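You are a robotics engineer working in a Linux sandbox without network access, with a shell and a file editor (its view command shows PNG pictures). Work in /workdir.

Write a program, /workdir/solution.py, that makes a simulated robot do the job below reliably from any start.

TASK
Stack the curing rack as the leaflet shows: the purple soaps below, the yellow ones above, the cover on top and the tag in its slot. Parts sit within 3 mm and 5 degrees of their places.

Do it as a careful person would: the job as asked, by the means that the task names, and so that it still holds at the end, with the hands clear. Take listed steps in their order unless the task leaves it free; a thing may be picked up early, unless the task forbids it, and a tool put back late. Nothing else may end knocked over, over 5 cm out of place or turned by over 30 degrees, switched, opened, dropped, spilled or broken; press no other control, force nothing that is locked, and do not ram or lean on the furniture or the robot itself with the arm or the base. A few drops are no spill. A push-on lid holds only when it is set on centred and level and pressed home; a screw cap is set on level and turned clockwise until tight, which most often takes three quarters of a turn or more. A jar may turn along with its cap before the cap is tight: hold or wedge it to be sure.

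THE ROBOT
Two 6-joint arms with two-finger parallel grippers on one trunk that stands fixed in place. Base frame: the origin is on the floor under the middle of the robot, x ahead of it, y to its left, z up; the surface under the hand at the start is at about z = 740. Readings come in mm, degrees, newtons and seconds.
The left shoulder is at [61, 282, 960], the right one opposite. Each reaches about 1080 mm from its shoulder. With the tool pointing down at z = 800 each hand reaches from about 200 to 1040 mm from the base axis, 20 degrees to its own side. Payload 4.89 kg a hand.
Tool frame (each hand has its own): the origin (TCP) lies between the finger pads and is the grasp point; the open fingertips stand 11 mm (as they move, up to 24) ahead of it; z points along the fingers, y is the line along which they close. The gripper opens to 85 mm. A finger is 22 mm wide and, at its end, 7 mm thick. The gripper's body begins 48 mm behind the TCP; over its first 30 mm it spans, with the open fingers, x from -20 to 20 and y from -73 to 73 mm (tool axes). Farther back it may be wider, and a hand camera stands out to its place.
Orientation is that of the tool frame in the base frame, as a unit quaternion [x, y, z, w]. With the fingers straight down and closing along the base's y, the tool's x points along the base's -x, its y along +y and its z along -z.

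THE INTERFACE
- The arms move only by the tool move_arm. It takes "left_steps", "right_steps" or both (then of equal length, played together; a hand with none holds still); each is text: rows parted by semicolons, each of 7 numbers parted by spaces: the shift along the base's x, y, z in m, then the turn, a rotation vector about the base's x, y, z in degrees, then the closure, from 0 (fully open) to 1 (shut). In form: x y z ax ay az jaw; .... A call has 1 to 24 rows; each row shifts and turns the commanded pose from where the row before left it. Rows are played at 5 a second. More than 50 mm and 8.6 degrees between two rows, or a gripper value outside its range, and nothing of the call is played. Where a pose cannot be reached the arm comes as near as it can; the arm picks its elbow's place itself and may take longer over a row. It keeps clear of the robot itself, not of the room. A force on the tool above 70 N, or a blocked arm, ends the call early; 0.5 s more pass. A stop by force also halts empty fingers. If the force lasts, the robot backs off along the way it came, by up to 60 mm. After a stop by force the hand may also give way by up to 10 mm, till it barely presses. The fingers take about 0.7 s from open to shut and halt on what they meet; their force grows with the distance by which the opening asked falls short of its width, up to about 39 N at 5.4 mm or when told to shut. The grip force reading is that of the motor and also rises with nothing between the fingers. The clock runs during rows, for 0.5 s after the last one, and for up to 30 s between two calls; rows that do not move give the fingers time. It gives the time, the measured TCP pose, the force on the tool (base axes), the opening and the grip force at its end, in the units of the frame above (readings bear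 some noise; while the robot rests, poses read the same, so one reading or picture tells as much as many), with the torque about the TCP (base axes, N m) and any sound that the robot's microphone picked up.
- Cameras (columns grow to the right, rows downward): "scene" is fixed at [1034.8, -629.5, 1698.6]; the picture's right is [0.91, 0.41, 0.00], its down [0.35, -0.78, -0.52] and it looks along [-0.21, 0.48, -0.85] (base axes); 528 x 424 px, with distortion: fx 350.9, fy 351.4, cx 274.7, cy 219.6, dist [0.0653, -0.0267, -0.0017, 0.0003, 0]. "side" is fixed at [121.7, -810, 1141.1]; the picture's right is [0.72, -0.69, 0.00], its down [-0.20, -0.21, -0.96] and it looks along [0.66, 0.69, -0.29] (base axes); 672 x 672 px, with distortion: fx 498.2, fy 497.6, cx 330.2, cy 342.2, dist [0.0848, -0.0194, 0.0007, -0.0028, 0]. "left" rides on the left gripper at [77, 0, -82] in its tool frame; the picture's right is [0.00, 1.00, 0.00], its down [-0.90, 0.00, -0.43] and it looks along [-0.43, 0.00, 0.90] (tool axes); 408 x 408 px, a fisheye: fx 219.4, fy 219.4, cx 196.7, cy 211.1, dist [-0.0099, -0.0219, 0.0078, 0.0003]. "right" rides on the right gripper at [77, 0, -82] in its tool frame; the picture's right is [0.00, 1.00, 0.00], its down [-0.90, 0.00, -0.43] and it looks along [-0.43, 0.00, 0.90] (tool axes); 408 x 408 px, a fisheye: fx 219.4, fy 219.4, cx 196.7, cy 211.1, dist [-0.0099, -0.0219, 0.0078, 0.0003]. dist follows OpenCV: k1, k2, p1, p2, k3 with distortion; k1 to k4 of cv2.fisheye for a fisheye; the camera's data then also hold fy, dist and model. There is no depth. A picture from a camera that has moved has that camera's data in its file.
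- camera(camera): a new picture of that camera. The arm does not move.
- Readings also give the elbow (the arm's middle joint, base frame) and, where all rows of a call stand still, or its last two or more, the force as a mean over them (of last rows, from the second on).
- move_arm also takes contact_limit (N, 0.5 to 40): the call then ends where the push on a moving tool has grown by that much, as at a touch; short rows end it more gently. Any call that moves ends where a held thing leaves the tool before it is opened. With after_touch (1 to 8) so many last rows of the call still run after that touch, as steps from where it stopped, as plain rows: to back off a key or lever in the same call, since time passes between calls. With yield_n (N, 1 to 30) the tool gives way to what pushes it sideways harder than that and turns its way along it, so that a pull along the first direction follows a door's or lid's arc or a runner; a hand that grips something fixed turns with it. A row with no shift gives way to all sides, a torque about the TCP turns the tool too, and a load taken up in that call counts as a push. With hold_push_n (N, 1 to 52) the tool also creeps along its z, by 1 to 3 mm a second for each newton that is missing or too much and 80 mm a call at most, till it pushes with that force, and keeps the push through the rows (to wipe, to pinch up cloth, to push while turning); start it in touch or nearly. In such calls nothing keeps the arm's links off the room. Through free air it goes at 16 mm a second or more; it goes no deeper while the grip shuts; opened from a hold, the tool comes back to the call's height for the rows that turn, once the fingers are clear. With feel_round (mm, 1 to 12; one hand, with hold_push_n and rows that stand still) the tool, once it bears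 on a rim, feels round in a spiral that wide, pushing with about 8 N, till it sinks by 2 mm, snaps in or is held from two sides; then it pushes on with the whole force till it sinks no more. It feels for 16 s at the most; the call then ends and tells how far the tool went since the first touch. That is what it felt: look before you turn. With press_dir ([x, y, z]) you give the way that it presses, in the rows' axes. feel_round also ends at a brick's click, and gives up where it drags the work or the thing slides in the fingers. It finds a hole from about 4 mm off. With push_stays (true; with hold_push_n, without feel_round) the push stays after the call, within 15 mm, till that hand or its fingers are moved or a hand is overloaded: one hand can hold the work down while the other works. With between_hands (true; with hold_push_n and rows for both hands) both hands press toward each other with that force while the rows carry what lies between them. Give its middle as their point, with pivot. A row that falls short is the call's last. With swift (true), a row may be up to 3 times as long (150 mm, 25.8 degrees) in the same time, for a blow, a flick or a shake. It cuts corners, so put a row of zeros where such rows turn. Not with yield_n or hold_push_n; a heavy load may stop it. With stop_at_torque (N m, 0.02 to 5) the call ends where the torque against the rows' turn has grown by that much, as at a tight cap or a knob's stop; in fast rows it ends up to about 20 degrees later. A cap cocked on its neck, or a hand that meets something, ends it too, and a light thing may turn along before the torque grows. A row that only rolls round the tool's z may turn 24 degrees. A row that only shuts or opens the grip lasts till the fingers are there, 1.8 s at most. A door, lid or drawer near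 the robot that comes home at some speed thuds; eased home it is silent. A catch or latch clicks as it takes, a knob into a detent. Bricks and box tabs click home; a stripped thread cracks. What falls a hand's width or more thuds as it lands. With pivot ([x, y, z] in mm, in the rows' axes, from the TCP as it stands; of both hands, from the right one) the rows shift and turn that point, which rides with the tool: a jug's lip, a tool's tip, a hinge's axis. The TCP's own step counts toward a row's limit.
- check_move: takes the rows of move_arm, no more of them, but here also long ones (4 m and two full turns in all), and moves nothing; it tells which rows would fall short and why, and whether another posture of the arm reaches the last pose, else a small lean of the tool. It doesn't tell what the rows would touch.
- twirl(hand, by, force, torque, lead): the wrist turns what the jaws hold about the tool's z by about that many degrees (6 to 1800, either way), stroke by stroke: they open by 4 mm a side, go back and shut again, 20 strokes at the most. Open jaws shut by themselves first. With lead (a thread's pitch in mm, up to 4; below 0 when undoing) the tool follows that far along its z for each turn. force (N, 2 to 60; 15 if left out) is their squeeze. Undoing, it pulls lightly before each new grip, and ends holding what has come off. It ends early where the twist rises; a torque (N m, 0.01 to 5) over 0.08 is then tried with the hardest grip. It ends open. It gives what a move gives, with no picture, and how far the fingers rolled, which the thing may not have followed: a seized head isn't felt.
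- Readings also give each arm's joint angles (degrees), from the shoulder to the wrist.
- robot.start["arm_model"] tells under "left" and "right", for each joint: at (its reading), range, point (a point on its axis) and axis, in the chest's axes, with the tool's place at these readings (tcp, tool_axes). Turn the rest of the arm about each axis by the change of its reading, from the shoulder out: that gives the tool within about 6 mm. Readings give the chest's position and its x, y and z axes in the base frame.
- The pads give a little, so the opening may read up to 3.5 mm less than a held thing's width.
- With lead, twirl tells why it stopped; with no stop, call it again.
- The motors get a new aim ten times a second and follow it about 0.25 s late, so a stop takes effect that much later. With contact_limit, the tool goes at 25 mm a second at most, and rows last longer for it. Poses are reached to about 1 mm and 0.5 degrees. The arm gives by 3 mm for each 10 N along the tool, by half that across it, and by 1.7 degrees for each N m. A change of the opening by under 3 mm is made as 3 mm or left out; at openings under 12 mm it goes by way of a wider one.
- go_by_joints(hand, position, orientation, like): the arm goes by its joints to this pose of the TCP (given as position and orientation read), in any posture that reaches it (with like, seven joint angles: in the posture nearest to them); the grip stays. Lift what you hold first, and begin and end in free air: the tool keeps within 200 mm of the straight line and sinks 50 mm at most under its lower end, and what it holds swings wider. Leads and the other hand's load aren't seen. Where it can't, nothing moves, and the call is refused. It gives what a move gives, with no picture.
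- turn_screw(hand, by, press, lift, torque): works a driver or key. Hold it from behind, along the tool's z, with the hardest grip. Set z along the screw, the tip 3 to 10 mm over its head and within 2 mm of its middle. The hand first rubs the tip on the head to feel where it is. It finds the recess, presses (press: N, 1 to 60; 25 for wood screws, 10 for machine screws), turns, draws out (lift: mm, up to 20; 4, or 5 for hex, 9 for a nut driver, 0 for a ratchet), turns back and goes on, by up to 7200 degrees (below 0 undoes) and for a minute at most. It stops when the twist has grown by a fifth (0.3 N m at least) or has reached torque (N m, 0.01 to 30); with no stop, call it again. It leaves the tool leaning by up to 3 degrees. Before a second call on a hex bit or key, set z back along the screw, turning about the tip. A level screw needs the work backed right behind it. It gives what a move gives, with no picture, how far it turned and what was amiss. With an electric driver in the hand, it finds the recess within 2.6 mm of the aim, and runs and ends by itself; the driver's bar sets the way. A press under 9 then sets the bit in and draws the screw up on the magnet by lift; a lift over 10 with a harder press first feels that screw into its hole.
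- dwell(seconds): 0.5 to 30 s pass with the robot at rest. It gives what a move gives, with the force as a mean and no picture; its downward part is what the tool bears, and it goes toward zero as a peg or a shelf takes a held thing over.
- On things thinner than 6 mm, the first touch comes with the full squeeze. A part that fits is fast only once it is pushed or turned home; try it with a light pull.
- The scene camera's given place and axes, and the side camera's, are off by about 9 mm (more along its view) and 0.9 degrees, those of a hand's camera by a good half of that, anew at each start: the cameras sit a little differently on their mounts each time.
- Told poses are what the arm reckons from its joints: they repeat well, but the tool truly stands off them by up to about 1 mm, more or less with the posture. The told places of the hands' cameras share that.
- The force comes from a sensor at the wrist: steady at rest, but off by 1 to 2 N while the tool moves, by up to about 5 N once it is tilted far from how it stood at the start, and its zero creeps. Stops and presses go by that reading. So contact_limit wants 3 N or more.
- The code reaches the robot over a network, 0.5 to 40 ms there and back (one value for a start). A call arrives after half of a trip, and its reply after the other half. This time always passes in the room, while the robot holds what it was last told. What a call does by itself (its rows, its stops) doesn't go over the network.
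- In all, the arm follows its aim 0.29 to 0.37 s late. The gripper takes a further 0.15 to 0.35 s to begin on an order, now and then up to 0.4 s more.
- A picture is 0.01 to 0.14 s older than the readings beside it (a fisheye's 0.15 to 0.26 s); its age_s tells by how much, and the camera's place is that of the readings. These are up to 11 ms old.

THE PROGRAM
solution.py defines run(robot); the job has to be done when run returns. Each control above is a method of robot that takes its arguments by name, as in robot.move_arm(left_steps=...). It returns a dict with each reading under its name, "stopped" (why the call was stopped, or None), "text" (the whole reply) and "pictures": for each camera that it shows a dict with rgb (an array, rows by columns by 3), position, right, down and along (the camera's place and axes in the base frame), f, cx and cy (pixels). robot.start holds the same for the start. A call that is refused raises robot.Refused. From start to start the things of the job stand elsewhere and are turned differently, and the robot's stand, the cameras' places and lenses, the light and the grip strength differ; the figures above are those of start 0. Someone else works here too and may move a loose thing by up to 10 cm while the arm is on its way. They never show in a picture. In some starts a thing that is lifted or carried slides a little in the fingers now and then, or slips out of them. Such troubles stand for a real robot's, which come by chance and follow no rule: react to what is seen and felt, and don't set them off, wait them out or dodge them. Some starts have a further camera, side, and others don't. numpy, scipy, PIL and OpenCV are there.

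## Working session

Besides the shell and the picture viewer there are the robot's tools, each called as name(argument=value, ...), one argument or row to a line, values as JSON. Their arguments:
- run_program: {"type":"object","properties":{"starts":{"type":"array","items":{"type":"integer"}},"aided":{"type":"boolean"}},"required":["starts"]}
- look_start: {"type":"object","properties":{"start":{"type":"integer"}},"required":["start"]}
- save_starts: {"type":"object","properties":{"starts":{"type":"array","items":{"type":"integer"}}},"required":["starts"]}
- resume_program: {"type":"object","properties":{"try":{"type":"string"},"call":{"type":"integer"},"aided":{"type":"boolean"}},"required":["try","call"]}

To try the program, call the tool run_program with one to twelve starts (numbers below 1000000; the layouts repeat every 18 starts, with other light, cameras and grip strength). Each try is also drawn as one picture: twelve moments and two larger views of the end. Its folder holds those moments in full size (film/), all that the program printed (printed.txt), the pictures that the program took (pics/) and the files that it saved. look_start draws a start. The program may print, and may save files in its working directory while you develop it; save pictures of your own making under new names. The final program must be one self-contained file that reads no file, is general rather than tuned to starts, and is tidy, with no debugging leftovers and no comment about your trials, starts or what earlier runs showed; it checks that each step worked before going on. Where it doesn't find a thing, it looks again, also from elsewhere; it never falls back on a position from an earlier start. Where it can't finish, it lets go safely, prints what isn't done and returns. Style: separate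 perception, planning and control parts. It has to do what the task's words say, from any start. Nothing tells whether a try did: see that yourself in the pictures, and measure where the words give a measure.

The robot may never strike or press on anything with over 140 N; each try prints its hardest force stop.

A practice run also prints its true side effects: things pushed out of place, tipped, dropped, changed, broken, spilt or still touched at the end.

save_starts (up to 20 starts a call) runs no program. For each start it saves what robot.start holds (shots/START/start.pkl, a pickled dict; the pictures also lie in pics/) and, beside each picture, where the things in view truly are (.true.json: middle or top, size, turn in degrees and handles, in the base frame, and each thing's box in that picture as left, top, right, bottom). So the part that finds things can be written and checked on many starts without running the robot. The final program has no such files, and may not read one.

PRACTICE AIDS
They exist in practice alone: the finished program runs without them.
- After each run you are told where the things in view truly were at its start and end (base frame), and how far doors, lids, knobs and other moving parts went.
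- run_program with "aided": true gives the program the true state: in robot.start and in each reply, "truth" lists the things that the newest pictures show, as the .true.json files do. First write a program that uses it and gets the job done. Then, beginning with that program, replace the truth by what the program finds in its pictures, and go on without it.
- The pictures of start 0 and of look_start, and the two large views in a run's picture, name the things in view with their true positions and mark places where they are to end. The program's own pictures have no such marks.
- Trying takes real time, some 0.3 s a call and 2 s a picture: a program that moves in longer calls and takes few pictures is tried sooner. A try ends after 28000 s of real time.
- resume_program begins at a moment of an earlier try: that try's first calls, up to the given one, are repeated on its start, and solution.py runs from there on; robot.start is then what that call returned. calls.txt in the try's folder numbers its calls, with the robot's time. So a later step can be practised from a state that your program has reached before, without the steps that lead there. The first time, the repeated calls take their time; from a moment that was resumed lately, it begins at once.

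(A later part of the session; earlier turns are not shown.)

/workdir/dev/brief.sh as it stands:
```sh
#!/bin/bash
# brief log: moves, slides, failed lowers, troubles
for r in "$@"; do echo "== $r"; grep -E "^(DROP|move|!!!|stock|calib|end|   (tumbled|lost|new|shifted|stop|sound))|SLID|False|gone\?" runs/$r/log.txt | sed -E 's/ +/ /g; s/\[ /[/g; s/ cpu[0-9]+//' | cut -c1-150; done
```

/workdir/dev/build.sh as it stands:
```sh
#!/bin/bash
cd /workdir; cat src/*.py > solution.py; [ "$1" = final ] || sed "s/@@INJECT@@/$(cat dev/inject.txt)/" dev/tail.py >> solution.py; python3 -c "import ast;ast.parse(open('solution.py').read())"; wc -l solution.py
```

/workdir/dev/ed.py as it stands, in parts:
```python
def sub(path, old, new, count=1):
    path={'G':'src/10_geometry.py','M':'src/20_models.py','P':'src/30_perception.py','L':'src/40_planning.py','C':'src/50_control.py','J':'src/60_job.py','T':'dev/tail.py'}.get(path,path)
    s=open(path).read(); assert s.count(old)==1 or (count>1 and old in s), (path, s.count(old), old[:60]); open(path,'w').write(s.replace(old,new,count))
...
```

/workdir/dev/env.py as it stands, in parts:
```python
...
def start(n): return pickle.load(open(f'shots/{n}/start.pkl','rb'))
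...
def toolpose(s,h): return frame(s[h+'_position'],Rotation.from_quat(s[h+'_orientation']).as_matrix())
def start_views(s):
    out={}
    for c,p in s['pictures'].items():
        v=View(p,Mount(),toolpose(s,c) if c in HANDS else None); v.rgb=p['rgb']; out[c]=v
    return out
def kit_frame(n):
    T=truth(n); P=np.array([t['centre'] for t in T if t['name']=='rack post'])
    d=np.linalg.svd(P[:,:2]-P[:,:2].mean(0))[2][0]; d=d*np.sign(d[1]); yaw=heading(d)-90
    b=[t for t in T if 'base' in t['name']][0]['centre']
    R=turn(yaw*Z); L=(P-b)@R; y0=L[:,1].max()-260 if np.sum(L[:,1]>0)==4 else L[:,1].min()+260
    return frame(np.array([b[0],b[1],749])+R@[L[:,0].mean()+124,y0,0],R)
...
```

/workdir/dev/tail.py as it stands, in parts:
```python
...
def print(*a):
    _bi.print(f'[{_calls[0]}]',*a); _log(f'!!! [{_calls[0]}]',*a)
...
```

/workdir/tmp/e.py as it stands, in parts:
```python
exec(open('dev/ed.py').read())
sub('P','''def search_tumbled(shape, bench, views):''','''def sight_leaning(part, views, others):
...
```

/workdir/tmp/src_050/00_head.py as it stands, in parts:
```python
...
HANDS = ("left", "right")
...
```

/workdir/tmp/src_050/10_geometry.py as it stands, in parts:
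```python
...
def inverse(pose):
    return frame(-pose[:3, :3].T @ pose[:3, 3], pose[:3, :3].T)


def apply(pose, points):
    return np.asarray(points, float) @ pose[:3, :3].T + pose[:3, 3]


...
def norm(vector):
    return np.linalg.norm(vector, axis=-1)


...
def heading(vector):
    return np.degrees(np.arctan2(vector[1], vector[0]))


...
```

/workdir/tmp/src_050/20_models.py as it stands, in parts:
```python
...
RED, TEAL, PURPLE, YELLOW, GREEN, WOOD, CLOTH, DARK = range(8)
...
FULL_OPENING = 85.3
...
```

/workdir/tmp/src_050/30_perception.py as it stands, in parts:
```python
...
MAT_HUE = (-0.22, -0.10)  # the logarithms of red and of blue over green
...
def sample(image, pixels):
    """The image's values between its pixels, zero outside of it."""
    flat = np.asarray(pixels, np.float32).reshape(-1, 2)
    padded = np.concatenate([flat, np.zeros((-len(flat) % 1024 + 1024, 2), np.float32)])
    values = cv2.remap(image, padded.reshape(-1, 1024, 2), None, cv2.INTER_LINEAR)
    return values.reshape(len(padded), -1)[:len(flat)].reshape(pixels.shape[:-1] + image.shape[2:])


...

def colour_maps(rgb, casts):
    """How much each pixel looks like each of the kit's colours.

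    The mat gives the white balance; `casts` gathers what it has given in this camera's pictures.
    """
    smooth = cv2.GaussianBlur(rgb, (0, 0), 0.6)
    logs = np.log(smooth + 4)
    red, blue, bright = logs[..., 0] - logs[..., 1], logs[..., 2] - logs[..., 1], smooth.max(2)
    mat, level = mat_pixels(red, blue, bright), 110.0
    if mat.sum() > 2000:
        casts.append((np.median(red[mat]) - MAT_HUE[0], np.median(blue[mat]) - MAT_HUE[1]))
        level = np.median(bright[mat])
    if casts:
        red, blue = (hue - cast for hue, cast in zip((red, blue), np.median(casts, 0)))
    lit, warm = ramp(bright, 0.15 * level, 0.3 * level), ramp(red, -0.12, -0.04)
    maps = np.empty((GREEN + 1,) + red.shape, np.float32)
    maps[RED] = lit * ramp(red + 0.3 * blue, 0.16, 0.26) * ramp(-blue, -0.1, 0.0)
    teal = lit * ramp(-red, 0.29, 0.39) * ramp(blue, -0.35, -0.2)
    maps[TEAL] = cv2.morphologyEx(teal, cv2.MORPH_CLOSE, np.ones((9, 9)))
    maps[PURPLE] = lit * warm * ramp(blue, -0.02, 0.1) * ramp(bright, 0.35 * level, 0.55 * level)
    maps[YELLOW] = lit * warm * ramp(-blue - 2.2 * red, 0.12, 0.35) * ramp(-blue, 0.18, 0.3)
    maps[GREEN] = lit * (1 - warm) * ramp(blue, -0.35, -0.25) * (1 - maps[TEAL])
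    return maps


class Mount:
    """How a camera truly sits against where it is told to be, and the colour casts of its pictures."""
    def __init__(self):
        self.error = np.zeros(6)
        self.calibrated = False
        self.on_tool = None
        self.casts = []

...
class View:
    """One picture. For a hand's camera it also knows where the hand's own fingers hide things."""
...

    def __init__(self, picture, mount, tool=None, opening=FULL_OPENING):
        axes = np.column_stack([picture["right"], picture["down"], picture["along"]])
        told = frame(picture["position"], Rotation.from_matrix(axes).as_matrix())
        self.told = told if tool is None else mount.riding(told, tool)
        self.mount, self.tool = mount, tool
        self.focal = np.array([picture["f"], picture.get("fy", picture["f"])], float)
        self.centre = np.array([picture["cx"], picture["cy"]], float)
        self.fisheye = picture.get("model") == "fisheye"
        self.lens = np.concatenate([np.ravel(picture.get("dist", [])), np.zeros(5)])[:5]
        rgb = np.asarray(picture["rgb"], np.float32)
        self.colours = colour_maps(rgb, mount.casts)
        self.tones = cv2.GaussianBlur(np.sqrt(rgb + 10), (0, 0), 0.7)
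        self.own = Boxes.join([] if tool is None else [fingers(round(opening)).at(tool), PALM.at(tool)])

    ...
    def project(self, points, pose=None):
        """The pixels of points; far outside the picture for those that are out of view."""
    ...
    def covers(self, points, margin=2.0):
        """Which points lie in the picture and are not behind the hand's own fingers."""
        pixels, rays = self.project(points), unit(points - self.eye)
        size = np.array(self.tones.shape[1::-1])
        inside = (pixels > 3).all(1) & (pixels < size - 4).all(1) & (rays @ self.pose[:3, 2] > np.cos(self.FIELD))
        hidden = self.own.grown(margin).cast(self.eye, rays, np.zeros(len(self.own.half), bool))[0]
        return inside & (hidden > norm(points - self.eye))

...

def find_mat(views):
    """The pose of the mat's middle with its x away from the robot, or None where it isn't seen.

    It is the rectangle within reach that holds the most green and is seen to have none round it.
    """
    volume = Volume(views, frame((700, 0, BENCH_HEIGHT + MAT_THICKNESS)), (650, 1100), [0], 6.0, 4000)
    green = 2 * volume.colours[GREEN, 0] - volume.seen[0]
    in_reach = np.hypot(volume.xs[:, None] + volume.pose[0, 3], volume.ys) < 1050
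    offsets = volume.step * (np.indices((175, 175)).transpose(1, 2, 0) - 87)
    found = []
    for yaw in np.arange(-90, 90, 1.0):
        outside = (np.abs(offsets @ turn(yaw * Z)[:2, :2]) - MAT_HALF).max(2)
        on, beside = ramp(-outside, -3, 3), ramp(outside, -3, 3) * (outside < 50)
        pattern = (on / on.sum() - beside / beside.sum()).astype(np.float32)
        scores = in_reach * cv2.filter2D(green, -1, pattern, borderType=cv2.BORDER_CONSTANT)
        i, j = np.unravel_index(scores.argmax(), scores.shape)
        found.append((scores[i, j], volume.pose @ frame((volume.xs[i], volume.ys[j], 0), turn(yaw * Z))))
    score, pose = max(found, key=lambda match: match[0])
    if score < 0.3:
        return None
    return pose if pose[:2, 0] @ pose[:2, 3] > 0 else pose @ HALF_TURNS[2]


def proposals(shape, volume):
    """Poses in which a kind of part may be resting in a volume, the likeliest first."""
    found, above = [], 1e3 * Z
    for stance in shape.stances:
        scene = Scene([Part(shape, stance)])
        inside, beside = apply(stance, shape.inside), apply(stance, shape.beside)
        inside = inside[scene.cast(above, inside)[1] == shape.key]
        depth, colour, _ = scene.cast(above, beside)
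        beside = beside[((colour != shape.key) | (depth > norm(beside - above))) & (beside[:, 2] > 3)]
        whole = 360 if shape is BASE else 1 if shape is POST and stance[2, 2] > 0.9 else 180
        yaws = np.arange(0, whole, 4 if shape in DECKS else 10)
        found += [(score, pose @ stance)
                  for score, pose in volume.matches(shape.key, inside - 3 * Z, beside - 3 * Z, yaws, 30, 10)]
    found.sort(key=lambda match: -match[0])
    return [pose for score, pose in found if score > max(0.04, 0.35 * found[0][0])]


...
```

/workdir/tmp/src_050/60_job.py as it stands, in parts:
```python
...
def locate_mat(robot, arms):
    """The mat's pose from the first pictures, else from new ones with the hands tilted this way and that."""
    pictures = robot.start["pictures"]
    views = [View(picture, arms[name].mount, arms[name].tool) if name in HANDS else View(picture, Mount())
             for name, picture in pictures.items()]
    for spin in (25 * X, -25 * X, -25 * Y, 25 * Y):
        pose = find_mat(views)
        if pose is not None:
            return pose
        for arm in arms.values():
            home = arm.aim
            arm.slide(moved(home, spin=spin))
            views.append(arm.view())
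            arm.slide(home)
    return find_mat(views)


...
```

```bash
cd /workdir && sleep 30; tail -n 30 tmp/o1.txt | grep -E "^3" | tail -2; echo; grep -E "^3" tmp/o2.txt | tail -2; wc -l tmp/o1.txt tmp/o2.txt; grep -c Traceback tmp/o1.txt tmp/o2.txt
```

```text
3027 L3 noside 12/0 views 12
3028 L4 noside 4/-1 views 12

3206 L2 noside 6/0 views 10
3207 L3 noside 3/0 views 12
  49 tmp/o1.txt
  30 tmp/o2.txt
  79 total
tmp/o1.txt:1
tmp/o2.txt:0
```

```bash
cd /workdir && cat > dev/t72.py <<'E'
exec(open('dev/env.py').read())
n=int(sys.argv[1]); s=start(n); V=start_views(s); rows=[]
for c,v in V.items():
    im=cv2.resize(v.rgb[...,::-1],(400,400)); g_=cv2.resize((v.colours[GREEN]*255).astype(np.uint8),(400,400))
    rows.append(np.vstack([im,np.dstack([g_]*3)])); print(c,v.mount.casts)
cv2.imwrite('tmp/a.png',np.hstack(rows))
E
python3 dev/t72.py 3029
```

```text
scene [(np.float32(-0.12737921), np.float32(0.24768648))]
right [(np.float32(-0.13314942), np.float32(-0.04755964))]
left [(np.float32(-0.04422453), np.float32(0.008212425))]
side [(np.float32(-0.17491904), np.float32(-0.06330838))]
```

View /workdir/tmp/a.png

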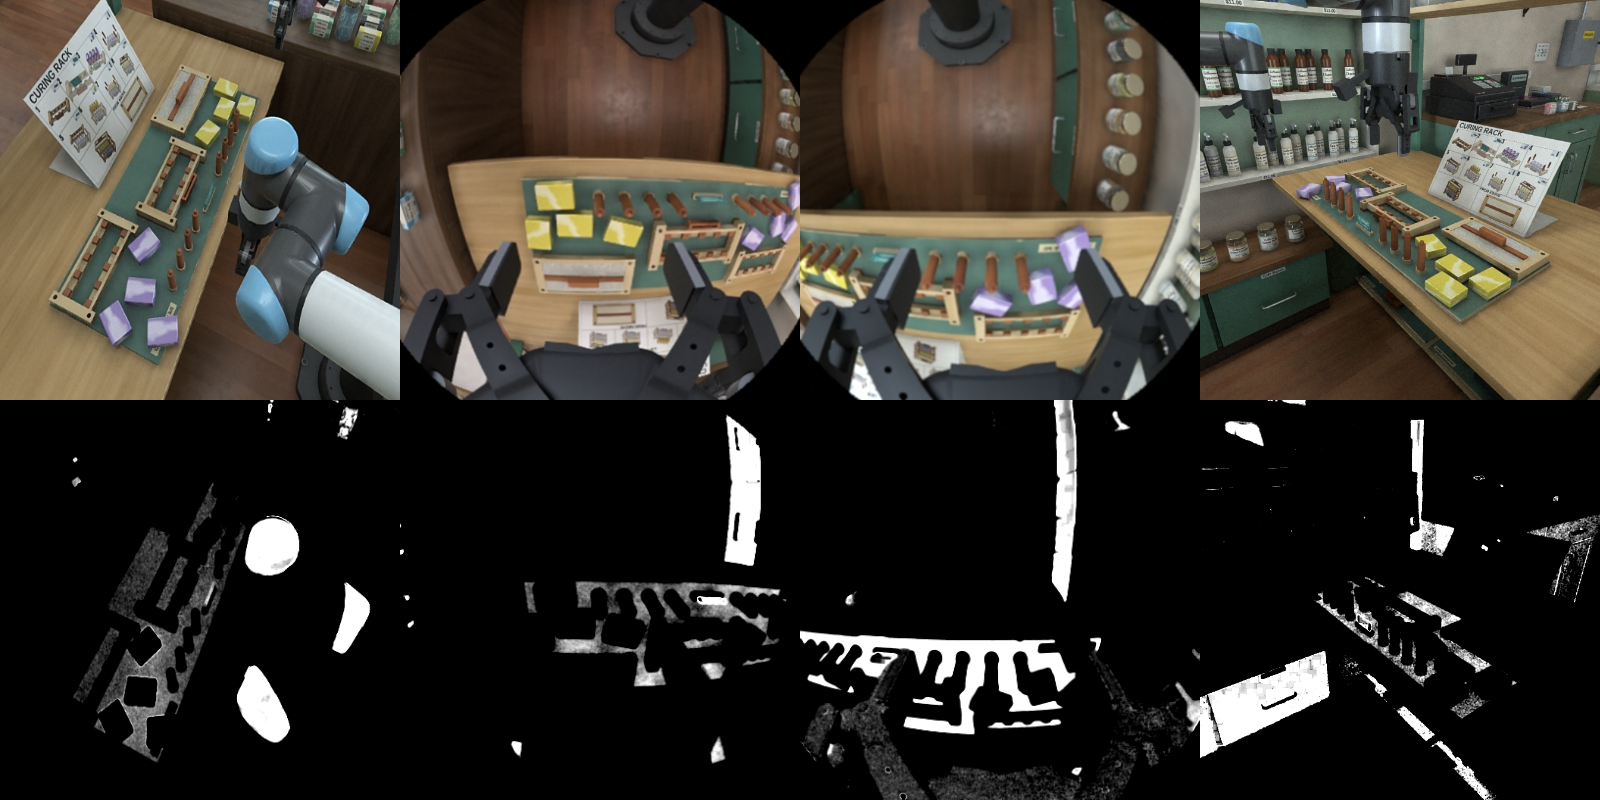

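```bash
cd /workdir && cat > dev/t73.py <<'E'
exec(open('dev/env.py').read())
R=[]
for n in sorted(int(x) for x in __import__('os').listdir('shots')):
    s=start(n); V=start_views(s); K=kit_frame(n%18)
    pts=apply(K,np.mgrid[-140:141:4,-430:431:4,0:1].reshape(3,-1).T.astype(float))
    for c,v in V.items():
        sm=cv2.GaussianBlur(v.rgb.astype(np.float32),(0,0),0.6); L=np.log(sm+4); p=pts[v.covers(pts)]
        if len(p)<1500: continue
        x=sample(L,v.project(p)); red,blue,br=x[:,0]-x[:,1],x[:,2]-x[:,1],np.exp(x).max(1)
        ok=(red<0.0)&(br>45)&(blue<0.25)&(blue>-0.4)
        if ok.sum()<300: continue
        h,e=np.histogram(red[ok],np.arange(-.6,0.01,.02)); m=e[np.convolve(h,[1,2,1],'same').argmax()]+.01; ok&=abs(red-m)<.06
        t=(np.median(red[ok])-MAT_HUE[0],np.median(blue[ok])-MAT_HUE[1]); g_=v.mount.casts[0] if v.mount.casts else (np.nan,np.nan)
        R.append((n,list(V).index(c),*t,*g_))
R=np.array(R); np.save('tmp/casts.npy',R)
for i,c in enumerate(V):
    r=R[R[:,1]==i]; print(c,len(r),'red',np.percentile(r[:,2],[0,2,50,98,100]),'blue',np.percentile(r[:,3],[0,2,50,98,100]),'err red',np.nanpercentile(r[:,4]-r[:,2],[0,5,25,50,100]),'blue',np.nanpercentile(r[:,5]-r[:,3],[0,50,95,100]))
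E
python3 dev/t73.py
```

```text
scene 159 red [-0.13 -0.07 -0.    0.07  0.09] blue [-0.12 -0.08 -0.01  0.07  0.09] err red [-0.15 -0.11 -0.06 -0.03  0.05] blue [-0.1   0.    0.24  0.27]
right 159 red [-0.14 -0.05 -0.    0.06  0.11] blue [-0.08 -0.08 -0.01  0.06  0.08] err red [-0.15 -0.04 -0.01 -0.    0.01] blue [-0.08 -0.   -0.    0.  ]
left 159 red [-0.18 -0.06 -0.    0.08  0.1 ] blue [-0.12 -0.07  0.    0.09  0.14] err red [-0.01 -0.    0.    0.    0.15] blue [-0.06 -0.    0.    0.  ]
side 159 red [-0.14 -0.08 -0.01  0.06  0.09] blue [-0.11 -0.08 -0.01  0.07  0.09] err red [-0.15 -0.12 -0.08 -0.05  0.02] blue [-0.09 -0.01  0.25  0.31]
```

```bash
cd /workdir && python3 - <<'E'
exec(open('dev/ed.py').read())
sub('P','''def colour_maps(rgb, casts):
    """How much each pixel looks like each of the kit's colours.

    The mat gives the white balance; `casts` gathers what it has given in this camera's pictures.
    """''','''def colour_maps(rgb, casts, wide):
    """How much each pixel looks like each of the kit's colours.

    The mat gives the white balance; `casts` gathers what it has given in this camera's pictures.
    A wide view of the room shows other green things too, so its colours are taken as they come.
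    """''')
sub('P','''    if casts:
        red, blue =''','''    if casts and not wide:
        red, blue =''')
sub('P','''    def __init__(self, picture, mount, tool=None, opening=FULL_OPENING):''','''    def __init__(self, picture, mount, tool=None, opening=FULL_OPENING, wide=False):''')
sub('P','''colour_maps(rgb, mount.casts)''','''colour_maps(rgb, mount.casts, wide)''')
sub('J','''    views = [View(picture, arms[name].mount, arms[name].tool) if name in HANDS else View(picture, Mount())
             for name, picture in pictures.items()]
''','''    views = [View(pictures[hand], arm.mount, arm.tool, wide=True) for hand, arm in arms.items() if hand in pictures]
    views += [View(picture, Mount(), wide=True) for name, picture in pictures.items() if name not in arms]
''')
sub('dev/env.py','''toolpose(s,c) if c in HANDS else None); v.rgb''','''toolpose(s,c) if c in HANDS else None,wide=True); v.rgb''')
E
cat > dev/t74.py <<'E'
exec(open('dev/env.py').read())
src=open('src/30_perception.py').read(); a=src.index('def find_mat'); exec(src[a:src.index('def proposals')].replace('    if score < 0.3:','    S.append(score)\n    if score < 0.0:'))
for n in map(int,sys.argv[1:]):
    s=start(n); V=start_views(s); K=kit_frame(n%18); out=[]
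    for skip in ('','side'):
        S=[]; m=find_mat([v for c,v in V.items() if c!=skip]); out+=[S[0],norm((inverse(K)@m)[:2,3]),abs(heading(m[:3,0])-heading(K[:3,0]))]
    print(n,*np.round(out,2),flush=True)
E
A=($(ls shots)); python3 dev/t74.py ${A[@]:0:80} > tmp/o1.txt 2>&1 & python3 dev/t74.py ${A[@]:80} > tmp/o2.txt 2>&1; wait; cat tmp/o1.txt tmp/o2.txt > tmp/o.txt; python3 -c "
import numpy as np; np.set_printoptions(suppress=True,precision=2); R=np.loadtxt('tmp/o.txt'); print(len(R)); print(np.percentile(R[:,1:],[0,5,50,95,100],axis=0)); print(R[np.argsort(R[:,1])[:5]]); print(R[R[:,0]==3029])"
```

```text
159
[[ 0.5   1.    0.    0.5   1.    0.  ]
 [ 0.54  2.58  0.    0.54  2.26  0.  ]
 [ 0.68  6.71  0.21  0.71  6.71  0.21]
 [ 0.79 15.03  1.04  0.82 14.88  1.16]
 [ 0.84 27.66  2.13  0.87 39.    2.13]]
[[3011.      0.5    15.      1.      0.52   16.16    1.  ]
 [2053.      0.52    3.      0.      0.57    3.      0.  ]
 [2031.      0.52    9.43    0.      0.53   14.87    1.  ]
 [2057.      0.52    3.      0.      0.5    15.      1.  ]
 [  17.      0.53    9.22    0.      0.51    9.22    0.  ]]
[[3029.      0.54    6.71    0.      0.52    6.71    0.  ]]
```

```bash
cd /workdir; dev/build.sh; rm -rf tmp/src_050; cp -r src tmp/src_050; awk 'length>120{print FILENAME": "FNR}' src/*.py; python3 dev/sim.py 048_start236
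```

```text
2522 solution.py
048_start236 ok 20 49s shove12
```

run_program(
  starts=[308,1100,2037,3029,310,311,312,313,314],
)

```text
start 308: the program ran to its end; ended at 1238 s after 509 calls; force stops 0; side effects: none; picture: runs/057_start308/film.png
truly, at the start (base frame, mm): curing rack base middle [588.0, 474.0, 766.0], turned -45.0 degrees; fresh lavender soap middle [436.0, 576.0, 778.0], turned -42.0 degrees; rack post middle [433.0, 454.0, 795.0], turned -45.0 degrees; fresh lavender soap middle [242.0, 603.0, 762.0], turned -174.0 degrees; rack post middle [395.0, 493.0, 795.0], turned -45.0 degrees; fresh lavender soap middle [411.0, 654.0, 762.0], turned -139.0 degrees; rack post middle [356.0, 532.0, 795.0], turned -45.0 degrees; fresh lavender soap middle [309.0, 762.0, 762.0], turned 156.0 degrees; rack post middle [317.0, 571.0, 795.0], turned -45.0 degrees; fresh lemongrass soap middle [689.0, 320.0, 778.0], turned -42.0 degrees; rack post middle [567.0, 319.0, 795.0], turned -45.0 degrees; fresh lemongrass soap middle [732.0, 278.0, 778.0], turned -47.0 degrees; rack post middle [606.0, 280.0, 795.0], turned -45.0 degrees; fresh lemongrass soap middle [701.0, 117.0, 761.0], turned -135.0 degrees; rack post middle [645.0, 241.0, 795.0], turned -45.0 degrees; fresh lemongrass soap middle [839.0, 221.0, 762.0], turned -139.0 degrees
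truly, at the end (base frame, mm): curing rack base middle [588.0, 474.0, 766.0], turned -45.0 degrees; fresh lavender soap middle [538.0, 525.0, 800.0], turned -45.0 degrees; rack post middle [468.0, 520.0, 818.0], turned -46.0 degrees; fresh lavender soap middle [640.0, 422.0, 800.0], turned -45.0 degrees; rack post middle [467.0, 520.0, 912.0], turned -30.0 degrees; fresh lavender soap middle [573.0, 492.0, 800.0], turned -45.0 degrees; rack post middle [544.0, 596.0, 912.0], turned -60.0 degrees; fresh lavender soap middle [607.0, 457.0, 800.0], turned -46.0 degrees; rack post middle [710.0, 428.0, 912.0], turned -76.0 degrees; fresh lemongrass soap middle [605.0, 457.0, 894.0], turned 135.0 degrees; rack post middle [711.0, 429.0, 818.0], turned -30.0 degrees; fresh lemongrass soap middle [640.0, 422.0, 894.0], turned -45.0 degrees; rack post middle [633.0, 353.0, 818.0], turned -46.0 degrees; fresh lemongrass soap middle [572.0, 491.0, 894.0], turned 135.0 degrees; rack post middle [544.0, 596.0, 818.0], turned -15.0 degrees; fresh lemongrass soap middle [538.0, 526.0, 894.0], turned 135.0 degrees
[509] The rack is stacked.

start 1100: the program ran to its end; ended at 1388 s after 580 calls; force stops 0; side effects: none; picture: runs/057_start1100/film.png
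truly, at the start (base frame, mm): curing rack base middle [588.0, 474.0, 766.0], turned -45.0 degrees; fresh lavender soap middle [436.0, 576.0, 778.0], turned -42.0 degrees; rack post middle [433.0, 454.0, 795.0], turned -45.0 degrees; fresh lavender soap middle [242.0, 603.0, 762.0], turned -174.0 degrees; rack post middle [395.0, 493.0, 795.0], turned -45.0 degrees; fresh lavender soap middle [411.0, 654.0, 762.0], turned -139.0 degrees; rack post middle [356.0, 532.0, 795.0], turned -45.0 degrees; fresh lavender soap middle [309.0, 762.0, 762.0], turned 156.0 degrees; rack post middle [317.0, 571.0, 795.0], turned -45.0 degrees; fresh lemongrass soap middle [689.0, 320.0, 778.0], turned -42.0 degrees; rack post middle [567.0, 319.0, 795.0], turned -45.0 degrees; fresh lemongrass soap middle [732.0, 278.0, 778.0], turned -47.0 degrees; rack post middle [606.0, 280.0, 795.0], turned -45.0 degrees; fresh lemongrass soap middle [701.0, 117.0, 761.0], turned -135.0 degrees; rack post middle [645.0, 241.0, 795.0], turned -45.0 degrees; fresh lemongrass soap middle [839.0, 221.0, 762.0], turned -139.0 degrees
truly, at the end (base frame, mm): curing rack base middle [588.0, 474.0, 766.0], turned -45.0 degrees; fresh lavender soap middle [538.0, 526.0, 800.0], turned -45.0 degrees; rack post middle [468.0, 520.0, 818.0], turned -49.0 degrees; fresh lavender soap middle [640.0, 423.0, 800.0], turned -46.0 degrees; rack post middle [467.0, 520.0, 912.0], turned -28.0 degrees; fresh lavender soap middle [572.0, 492.0, 800.0], turned -45.0 degrees; rack post middle [545.0, 596.0, 912.0], turned -61.0 degrees; fresh lavender soap middle [606.0, 456.0, 800.0], turned -45.0 degrees; rack post middle [711.0, 428.0, 912.0], turned -76.0 degrees; fresh lemongrass soap middle [606.0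, 457.0, 894.0], turned 135.0 degrees; rack post middle [711.0, 429.0, 818.0], turned -30.0 degrees; fresh lemongrass soap middle [640.0, 422.0, 894.0], turned -45.0 degrees; rack post middle [634.0, 352.0, 818.0], turned -46.0 degrees; fresh lemongrass soap middle [572.0, 492.0, 894.0], turned 135.0 degrees; rack post middle [545.0, 596.0, 818.0], turned -15.0 degrees; fresh lemongrass soap middle [538.0, 526.0, 894.0], turned 135.0 degrees
[513] Trouble: the cover slipped out of the fingers.
[580] The rack is stacked.

start 2037: the program ran to its end; ended at 1375 s after 554 calls; force stops 0; side effects: none; picture: runs/057_start2037/film.png
truly, at the start (base frame, mm): curing rack base middle [854.0, -65.0, 766.0], turned -90.0 degrees; fresh lavender soap middle [794.0, 105.0, 762.0], turned 179.0 degrees; rack post middle [730.0, 30.0, 795.0], turned -90.0 degrees; fresh lavender soap middle [818.0, 175.0, 778.0], turned -92.0 degrees; rack post middle [730.0, 85.0, 795.0], turned -90.0 degrees; fresh lavender soap middle [818.0, 235.0, 778.0], turned -89.0 degrees; rack post middle [730.0, 140.0, 795.0], turned -90.0 degrees; fresh lavender soap middle [833.0, 373.0, 761.0], turned 90.0 degrees; rack post middle [730.0, 195.0, 795.0], turned -90.0 degrees; fresh lemongrass soap middle [818.0, -245.0, 778.0], turned -87.0 degrees; rack post middle [730.0, -160.0, 795.0], turned -90.0 degrees; fresh lemongrass soap middle [691.0, -427.0, 762.0], turned -178.0 degrees; rack post middle [730.0, -215.0, 795.0], turned -90.0 degrees; fresh lemongrass soap middle [830.0, -330.0, 762.0], turned 179.0 degrees; rack post middle [730.0, -270.0, 795.0], turned -90.0 degrees; fresh lemongrass soap middle [834.0, -460.0, 762.0], turned -91.0 degrees
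truly, at the end (base frame, mm): curing rack base middle [854.0, -65.0, 766.0], turned -90.0 degrees; fresh lavender soap middle [856.0, -138.0, 800.0], turned 90.0 degrees; rack post middle [801.0, 53.0, 818.0], turned -75.0 degrees; fresh lavender soap middle [854.0, 7.0, 800.0], turned -90.0 degrees; rack post middle [909.0, 53.0, 818.0], turned -120.0 degrees; fresh lavender soap middle [855.0, -40.0, 800.0], turned -90.0 degrees; rack post middle [801.0, 53.0, 912.0], turned -75.0 degrees; fresh lavender soap middle [854.0, -89.0, 800.0], turned 90.0 degrees; rack post middle [909.0, 53.0, 912.0], turned -91.0 degrees; fresh lemongrass soap middle [855.0, -137.0, 894.0], turned -90.0 degrees; rack post middle [801.0, -183.0, 818.0], turned -106.0 degrees; fresh lemongrass soap middle [854.0, 7.0, 894.0], turned -90.0 degrees; rack post middle [909.0, -183.0, 818.0], turned -75.0 degrees; fresh lemongrass soap middle [855.0, -89.0, 894.0], turned -90.0 degrees; rack post middle [801.0, -184.0, 912.0], turned -76.0 degrees; fresh lemongrass soap middle [856.0, -42.0, 894.0], turned -90.0 degrees
[554] The rack is stacked.

start 3029: the program ran to its end; ended at 1493 s after 596 calls; force stops 0; side effects: none; picture: runs/057_start3029/film.png
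truly, at the start (base frame, mm): curing rack base middle [854.0, -65.0, 766.0], turned -90.0 degrees; fresh lavender soap middle [707.0, 301.0, 762.0], turned -168.0 degrees; rack post middle [730.0, 30.0, 795.0], turned -90.0 degrees; fresh lavender soap middle [851.0, 139.0, 762.0], turned -179.0 degrees; rack post middle [730.0, 85.0, 795.0], turned -90.0 degrees; fresh lavender soap middle [805.0, 245.0, 762.0], turned -179.0 degrees; rack post middle [730.0, 140.0, 795.0], turned -90.0 degrees; fresh lavender soap middle [832.0, 333.0, 762.0], turned 73.0 degrees; rack post middle [730.0, 195.0, 795.0], turned -90.0 degrees; fresh lemongrass soap middle [725.0, -417.0, 762.0], turned -179.0 degrees; rack post middle [730.0, -160.0, 795.0], turned -90.0 degrees; fresh lemongrass soap middle [815.0, -267.0, 762.0], turned -179.0 degrees; rack post middle [730.0, -215.0, 795.0], turned -90.0 degrees; fresh lemongrass soap middle [794.0, -377.0, 762.0], turned -179.0 degrees; rack post middle [730.0, -270.0, 795.0], turned -90.0 degrees; fresh lemongrass soap middle [821.0, -463.0, 762.0], turned -179.0 degrees
truly, at the end (base frame, mm): curing rack base middle [854.0, -65.0, 766.0], turned -90.0 degrees; fresh lavender soap middle [855.0, -41.0, 800.0], turned 90.0 degrees; rack post middle [801.0, 53.0, 818.0], turned -75.0 degrees; fresh lavender soap middle [856.0, -89.0, 800.0], turned 90.0 degrees; rack post middle [908.0, 53.0, 818.0], turned -120.0 degrees; fresh lavender soap middle [855.0, 7.0, 800.0], turned 90.0 degrees; rack post middle [801.0, 53.0, 912.0], turned -75.0 degrees; fresh lavender soap middle [855.0, -137.0, 800.0], turned -90.0 degrees; rack post middle [909.0, 54.0, 912.0], turned -91.0 degrees; fresh lemongrass soap middle [855.0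, -136.0, 894.0], turned -90.0 degrees; rack post middle [801.0, -183.0, 818.0], turned -106.0 degrees; fresh lemongrass soap middle [855.0, 7.0, 894.0], turned -90.0 degrees; rack post middle [801.0, -183.0, 912.0], turned -76.0 degrees; fresh lemongrass soap middle [854.0, -89.0, 894.0], turned -90.0 degrees; rack post middle [909.0, -182.0, 818.0], turned -102.0 degrees; fresh lemongrass soap middle [855.0, -41.0, 894.0], turned -90.0 degrees
[596] The rack is stacked.

start 310: the program ran to its end; ended at 1286 s after 533 calls; force stops 0; side effects: none; picture: runs/057_start310/film.png
truly, at the start (base frame, mm): curing rack base middle [738.0, -21.0, 766.0], turned -82.0 degrees; fresh lavender soap middle [594.0, 353.0, 762.0], turned 177.0 degrees; rack post middle [630.0, 80.0, 795.0], turned -90.0 degrees; fresh lavender soap middle [718.0, 225.0, 778.0], turned -92.0 degrees; rack post middle [630.0, 135.0, 795.0], turned -90.0 degrees; fresh lavender soap middle [718.0, 285.0, 778.0], turned -89.0 degrees; rack post middle [630.0, 190.0, 795.0], turned -90.0 degrees; fresh lavender soap middle [718.0, 345.0, 778.0], turned -93.0 degrees; rack post middle [630.0, 245.0, 795.0], turned -90.0 degrees; fresh lemongrass soap middle [718.0, -195.0, 778.0], turned -87.0 degrees; rack post middle [630.0, -110.0, 795.0], turned -90.0 degrees; fresh lemongrass soap middle [719.0, -242.0, 762.0], turned 170.0 degrees; rack post middle [630.0, -165.0, 795.0], turned -90.0 degrees; fresh lemongrass soap middle [718.0, -315.0, 778.0], turned -89.0 degrees; rack post middle [630.0, -220.0, 795.0], turned -90.0 degrees; fresh lemongrass soap middle [667.0, -407.0, 762.0], turned -72.0 degrees
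truly, at the end (base frame, mm): curing rack base middle [738.0, -21.0, 766.0], turned -82.0 degrees; fresh lavender soap middle [750.0, -92.0, 800.0], turned -82.0 degrees; rack post middle [668.0, 88.0, 818.0], turned -97.0 degrees; fresh lavender soap middle [729.0, 51.0, 800.0], turned -82.0 degrees; rack post middle [776.0, 104.0, 818.0], turned -82.0 degrees; fresh lavender soap middle [742.0, -45.0, 800.0], turned -82.0 degrees; rack post middle [669.0, 88.0, 912.0], turned -112.0 degrees; fresh lavender soap middle [735.0, 4.0, 800.0], turned -82.0 degrees; rack post middle [776.0, 104.0, 912.0], turned -97.0 degrees; fresh lemongrass soap middle [742.0, -45.0, 894.0], turned -82.0 degrees; rack post middle [809.0, -130.0, 818.0], turned -97.0 degrees; fresh lemongrass soap middle [736.0, 3.0, 894.0], turned -82.0 degrees; rack post middle [702.0, -145.0, 818.0], turned -97.0 degrees; fresh lemongrass soap middle [749.0, -92.0, 894.0], turned -82.0 degrees; rack post middle [702.0, -145.0, 912.0], turned -82.0 degrees; fresh lemongrass soap middle [729.0, 51.0, 894.0], turned -82.0 degrees
[533] The rack is stacked.

start 311: the program ran to its end; ended at 1881 s after 726 calls; force stops 0; side effects: none; picture: runs/057_start311/film.png
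truly, at the start (base frame, mm): curing rack base middle [854.0, -65.0, 766.0], turned -90.0 degrees; fresh lavender soap middle [707.0, 301.0, 762.0], turned -168.0 degrees; rack post middle [730.0, 30.0, 795.0], turned -90.0 degrees; fresh lavender soap middle [851.0, 139.0, 762.0], turned -179.0 degrees; rack post middle [730.0, 85.0, 795.0], turned -90.0 degrees; fresh lavender soap middle [805.0, 245.0, 762.0], turned -179.0 degrees; rack post middle [730.0, 140.0, 795.0], turned -90.0 degrees; fresh lavender soap middle [832.0, 333.0, 762.0], turned 73.0 degrees; rack post middle [730.0, 195.0, 795.0], turned -90.0 degrees; fresh lemongrass soap middle [725.0, -417.0, 762.0], turned -179.0 degrees; rack post middle [730.0, -160.0, 795.0], turned -90.0 degrees; fresh lemongrass soap middle [815.0, -267.0, 762.0], turned -179.0 degrees; rack post middle [730.0, -215.0, 795.0], turned -90.0 degrees; fresh lemongrass soap middle [794.0, -377.0, 762.0], turned -179.0 degrees; rack post middle [730.0, -270.0, 795.0], turned -90.0 degrees; fresh lemongrass soap middle [821.0, -463.0, 762.0], turned -179.0 degrees
truly, at the end (base frame, mm): curing rack base middle [854.0, -65.0, 766.0], turned -90.0 degrees; fresh lavender soap middle [855.0, -40.0, 800.0], turned 90.0 degrees; rack post middle [909.0, 53.0, 818.0], turned -87.0 degrees; fresh lavender soap middle [855.0, -89.0, 800.0], turned 90.0 degrees; rack post middle [801.0, 53.0, 818.0], turned -75.0 degrees; fresh lavender soap middle [855.0, 6.0, 800.0], turned 90.0 degrees; rack post middle [801.0, 53.0, 912.0], turned -75.0 degrees; fresh lavender soap middle [855.0, -137.0, 800.0], turned -90.0 degrees; rack post middle [909.0, 53.0, 912.0], turned -91.0 degrees; fresh lemongrass soap middle [855.0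, -138.0, 894.0], turned -90.0 degrees; rack post middle [801.0, -183.0, 818.0], turned -90.0 degrees; fresh lemongrass soap middle [855.0, 7.0, 894.0], turned -90.0 degrees; rack post middle [909.0, -183.0, 818.0], turned -76.0 degrees; fresh lemongrass soap middle [855.0, -90.0, 894.0], turned -91.0 degrees; rack post middle [801.0, -183.0, 912.0], turned -76.0 degrees; fresh lemongrass soap middle [855.0, -42.0, 894.0], turned -90.0 degrees
[230] Trouble: the left hand was stopped: stopped in row 8 (left hand): the held thing left the tool; the commanded pose is now the measured one.
[299] Trouble: the left hand was stopped: stopped in row 8 (left hand): the held thing left the tool; the commanded pose is now the measured one.
[480] Trouble: a cover nearby has been moved.
[726] The rack is stacked.

start 312: the program ran to its end; ended at 1518 s after 612 calls; force stops 0; side effects: none; picture: runs/057_start312/film.png
truly, at the start (base frame, mm): curing rack base middle [856.0, -16.0, 766.0], turned -92.0 degrees; fresh lavender soap middle [737.0, 316.0, 762.0], turned -147.0 degrees; rack post middle [735.0, 83.0, 795.0], turned -92.0 degrees; fresh lavender soap middle [844.0, 165.0, 762.0], turned 177.0 degrees; rack post middle [737.0, 138.0, 795.0], turned -92.0 degrees; fresh lavender soap middle [832.0, 274.0, 762.0], turned 177.0 degrees; rack post middle [738.0, 193.0, 795.0], turned -92.0 degrees; fresh lavender soap middle [824.0, 398.0, 762.0], turned 104.0 degrees; rack post middle [740.0, 248.0, 795.0], turned -92.0 degrees; fresh lemongrass soap middle [814.0, -195.0, 778.0], turned -89.0 degrees; rack post middle [728.0, -107.0, 795.0], turned -92.0 degrees; fresh lemongrass soap middle [812.0, -255.0, 778.0], turned -94.0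 degrees; rack post middle [727.0, -162.0, 795.0], turned -92.0 degrees; fresh lemongrass soap middle [698.0, -370.0, 762.0], turned -160.0 degrees; rack post middle [725.0, -217.0, 795.0], turned -92.0 degrees; fresh lemongrass soap middle [838.0, -377.0, 762.0], turned 177.0 degrees
truly, at the end (base frame, mm): curing rack base middle [856.0, -16.0, 766.0], turned -92.0 degrees; fresh lavender soap middle [859.0, 57.0, 800.0], turned 88.0 degrees; rack post middle [807.0, 104.0, 818.0], turned -77.0 degrees; fresh lavender soap middle [858.0, 8.0, 800.0], turned 88.0 degrees; rack post middle [915.0, 101.0, 818.0], turned -122.0 degrees; fresh lavender soap middle [856.0, -40.0, 800.0], turned 88.0 degrees; rack post middle [807.0, 104.0, 912.0], turned -77.0 degrees; fresh lavender soap middle [854.0, -88.0, 800.0], turned 89.0 degrees; rack post middle [915.0, 100.0, 912.0], turned -108.0 degrees; fresh lemongrass soap middle [856.0, -40.0, 894.0], turned -92.0 degrees; rack post middle [798.0, -132.0, 818.0], turned -107.0 degrees; fresh lemongrass soap middle [854.0, -88.0, 894.0], turned -92.0 degrees; rack post middle [906.0, -136.0, 818.0], turned -62.0 degrees; fresh lemongrass soap middle [859.0, 57.0, 894.0], turned -92.0 degrees; rack post middle [798.0, -132.0, 912.0], turned -107.0 degrees; fresh lemongrass soap middle [858.0, 8.0, 894.0], turned -92.0 degrees
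[148] Trouble: a purple soap nearby has been moved.
[612] The rack is stacked.

start 313: the program ran to its end; ended at 1425 s after 577 calls; force stops 0; side effects: none; picture: runs/057_start313/film.png
truly, at the start (base frame, mm): curing rack base middle [754.0, 35.0, 766.0], turned -90.0 degrees; fresh lavender soap middle [721.0, 197.0, 778.0], turned -99.0 degrees; rack post middle [630.0, 130.0, 795.0], turned -90.0 degrees; fresh lavender soap middle [715.0, 262.0, 762.0], turned -174.0 degrees; rack post middle [630.0, 185.0, 795.0], turned -90.0 degrees; fresh lavender soap middle [718.0, 335.0, 778.0], turned -89.0 degrees; rack post middle [630.0, 240.0, 795.0], turned -90.0 degrees; fresh lavender soap middle [743.0, 438.0, 762.0], turned 102.0 degrees; rack post middle [630.0, 295.0, 795.0], turned -90.0 degrees; fresh lemongrass soap middle [677.0, -327.0, 762.0], turned -174.0 degrees; rack post middle [630.0, -60.0, 795.0], turned -90.0 degrees; fresh lemongrass soap middle [701.0, -185.0, 762.0], turned -174.0 degrees; rack post middle [630.0, -115.0, 795.0], turned -90.0 degrees; fresh lemongrass soap middle [585.0, -314.0, 761.0], turned -180.0 degrees; rack post middle [630.0, -170.0, 795.0], turned -90.0 degrees; fresh lemongrass soap middle [729.0, -399.0, 761.0], turned -90.0 degrees
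truly, at the end (base frame, mm): curing rack base middle [754.0, 35.0, 766.0], turned -90.0 degrees; fresh lavender soap middle [755.0, 60.0, 800.0], turned -90.0 degrees; rack post middle [701.0, 153.0, 818.0], turned -92.0 degrees; fresh lavender soap middle [755.0, 10.0, 800.0], turned -90.0 degrees; rack post middle [809.0, 153.0, 818.0], turned -75.0 degrees; fresh lavender soap middle [755.0, 107.0, 800.0], turned -90.0 degrees; rack post middle [701.0, 153.0, 912.0], turned -75.0 degrees; fresh lavender soap middle [755.0, -36.0, 800.0], turned -90.0 degrees; rack post middle [809.0, 154.0, 912.0], turned -105.0 degrees; fresh lemongrass soap middle [755.0, 59.0, 894.0], turned -90.0 degrees; rack post middle [701.0, -83.0, 818.0], turned -90.0 degrees; fresh lemongrass soap middle [755.0, 107.0, 894.0], turned -90.0 degrees; rack post middle [809.0, -83.0, 818.0], turned -106.0 degrees; fresh lemongrass soap middle [755.0, 11.0, 894.0], turned -90.0 degrees; rack post middle [701.0, -83.0, 912.0], turned -89.0 degrees; fresh lemongrass soap middle [755.0, -37.0, 894.0], turned -90.0 degrees
[577] The rack is stacked.

start 314: the program ran to its end; ended at 1391 s after 551 calls; force stops 0; side effects: none; picture: runs/057_start314/film.png
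truly, at the start (base frame, mm): curing rack base middle [804.0, -15.0, 766.0], turned -90.0 degrees; fresh lavender soap middle [628.0, 37.0, 759.0], turned -180.0 degrees; rack post middle [680.0, 80.0, 795.0], turned -90.0 degrees; fresh lavender soap middle [771.0, 204.0, 762.0], turned -177.0 degrees; rack post middle [680.0, 135.0, 795.0], turned -90.0 degrees; fresh lavender soap middle [768.0, 285.0, 778.0], turned -89.0 degrees; rack post middle [680.0, 190.0, 795.0], turned -90.0 degrees; fresh lavender soap middle [769.0, 376.0, 762.0], turned 91.0 degrees; rack post middle [680.0, 245.0, 795.0], turned -90.0 degrees; fresh lemongrass soap middle [765.0, -178.0, 762.0], turned -177.0 degrees; rack post middle [680.0, -110.0, 795.0], turned -90.0 degrees; fresh lemongrass soap middle [628.0, -346.0, 760.0], turned -180.0 degrees; rack post middle [680.0, -165.0, 795.0], turned -90.0 degrees; fresh lemongrass soap middle [751.0, -261.0, 762.0], turned -177.0 degrees; rack post middle [680.0, -220.0, 795.0], turned -90.0 degrees; fresh lemongrass soap middle [710.0, -399.0, 762.0], turned -158.0 degrees
truly, at the end (base frame, mm): curing rack base middle [804.0, -15.0, 766.0], turned -90.0 degrees; fresh lavender soap middle [805.0, 9.0, 800.0], turned -90.0 degrees; rack post middle [751.0, 103.0, 818.0], turned -75.0 degrees; fresh lavender soap middle [805.0, -38.0, 800.0], turned 90.0 degrees; rack post middle [859.0, 103.0, 818.0], turned -75.0 degrees; fresh lavender soap middle [805.0, 57.0, 800.0], turned -90.0 degrees; rack post middle [859.0, 103.0, 912.0], turned -120.0 degrees; fresh lavender soap middle [806.0, -87.0, 800.0], turned -90.0 degrees; rack post middle [858.0, -133.0, 912.0], turned -120.0 degrees; fresh lemongrass soap middle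 [804.0, 57.0, 894.0], turned -90.0 degrees; rack post middle [751.0, -133.0, 818.0], turned -105.0 degrees; fresh lemongrass soap middle [805.0, -40.0, 894.0], turned -90.0 degrees; rack post middle [858.0, -133.0, 818.0], turned -105.0 degrees; fresh lemongrass soap middle [805.0, 8.0, 894.0], turned -90.0 degrees; rack post middle [750.0, 103.0, 912.0], turned -90.0 degrees; fresh lemongrass soap middle [805.0, -87.0, 894.0], turned -91.0 degrees
[551] The rack is stacked.
```

```bash
cd /workdir; dev/brief.sh 057_start311 | sed -n 10,40p; dev/brief.sh 057_start312 | grep -A5 -B3 Trouble
```

```text
move [142] t462 purple soap [707. 301. 762.] None left 80.0 [-0. 0. -1.] [-0. -0. -1.]
move [158] t505 purple soap [824. 147. 762.] purple soap 3 left 80.0 [-0.4 -0.71 -0.57] [-0. -0.57 -0.82]
 v47 hand purple soap: e0.79 c0.55 n154 SLID [-1.67 0. 2.16] [0. -6.31 0. ]
move [179] t560 purple soap [831. 332. 762.] None left 80.0 [0. 0. -1.] [-0. -0. -1.]
move [195] t601 purple soap [823. 217. 762.] purple soap 1 right 80.0 [-0.01 0.71 -0.71] [-0. 0.71 -0.71]
move [220] t682 post [729. 30. 795.] lower post 3 left 20.0 [-0. -0. -1.] [0. 0. -1.]
 stop [230] stopped in row 8 (left hand): the held thing left the tool; the commanded pose is now the measured one
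!!! [230] Trouble: the left hand was stopped: stopped in row 8 (left hand): the held thing left the tool; the commanded pose is now the measured one.
stock [270] v61-74 lacking {} stands 9
move [270] t786 post [730. -160. 796.] lower post 4 right 20.0 [-0. -0. -1.] [0. 0. -1.]
move [290] t835 post [729. 31. 796.] lower post 3 left 20.0 [-0.01 -0.01 -1. ] [0. 0. -1.]
 stop [299] stopped in row 8 (left hand): the held thing left the tool; the commanded pose is now the measured one
!!! [299] Trouble: the left hand was stopped: stopped in row 8 (left hand): the held thing left the tool; the commanded pose is now the measured one.
stock [338] v83-94 lacking {} stands 9
move [338] t926 post [730. 85. 795.] lower post 3 left 20.0 [0. 0. -1.] [0. 0. -1.]
move [359] t976 post [729. 30. 795.] lower post 1 left 20.0 [0.25 -0.07 -0.97] [0.25 -0.07 -0.97]
move [380] t1022 post [730. -215. 795.] lower post 2 right 20.0 [0.25 -0.06 -0.97] [0.26 -0. -0.97]
move [407] t1074 tray [958. 230. 749.] tray left 25.5 [-0. -0.26 -0.97] [0. -0.26 -0.97]
move [432] t1125 yellow soap [725. -417. 762.] yellow soap 1 right 80.0 [0.71 0.03 -0.71] [0. 0.71 -0.71]
move [456] t1175 yellow soap [820. -463. 762.] yellow soap 3 right 80.0 [0.04 0.82 -0.57] [0. 0.57 -0.82]
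move [477] t1229 yellow soap [794. -377. 762.] None right 80.0 [0. -0. -1.] [-0. -0. -1.]
 gone? v128 cover [957. -360. 749.] n174 l0.22
!!! [480] Trouble: a cover nearby has been moved.
stock [514] v129-142 lacking {} stands 9
move [514] t1289 yellow soap [794. -377. 762.] None right 58.0 [-0. 0. -1.] [-0. -0. -1.]
move [529] t1320 yellow soap [794. -414. 762.] yellow soap 2 right 80.0 [-0.01 0.82 -0.57] [-0. 0.57 -0.82]
move [552] t1370 yellow soap [815. -267. 762.] None right 58.0 [-0. -0. -1.] [-0. -0. -1.]
move [567] t1405 yellow soap [827. -273. 762.] None right 80.0 [-0.01 0.71 -0.71] [-0.01 0.71 -0.71]
move [584] t1444 yellow soap [827. -273. 778.] yellow soap 4 right 26.0 [0.26 0. -0.97] [0.26 -0. -0.97]
 v159 hand yellow soap: e0.83 c0.85 n126 SLID [2.11 -0. 4.39] [0. -0.07 -0. ]
move [605] t1486 post [730. -270. 796.] upper post 4 right 20.0 [-0. -0. -1.] [0. 0. -1.]
move [127] t409 purple soap [832. 274. 762.] None left 58.0 [0. 0. -1.] [-0. 0. -1.]
move [144] t447 purple soap [836. 301. 762.] purple soap 2 left 80.0 [0.02 0.71 -0.71] [-0.02 -0.71 -0.71]
 gone? v42 purple soap [844. 164. 762.] n80 l0.22
!!! [148] Trouble: a purple soap nearby has been moved.
stock [181] v43-56 lacking {} stands 9
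move [181] t514 purple soap [835. 301. 762.] purple soap 2 left 80.0 [0.01 0.71 -0.71] [-0.02 -0.71 -0.71]
move [204] t578 purple soap [845. 165. 762.] None left 58.0 [-0. -0. -1.] [-0. 0. -1.]
move [221] t612 purple soap [833. 196. 762.] purple soap 3 left 80.0 [-0.02 -0.82 -0.57] [-0.02 -0.57 -0.82]
move [244] t680 post [729. -107. 795.] lower post 4 right 20.0 [-0. -0. -1.] [-0. 0. -1.]
```

```bash
cd /workdir && dev/build.sh final && md5sum solution.py && grep -c "dev logging" solution.py
```

```text
2400 solution.py
e4df6b55dda4c00cf93b211ebfd73e64  solution.py
0
```

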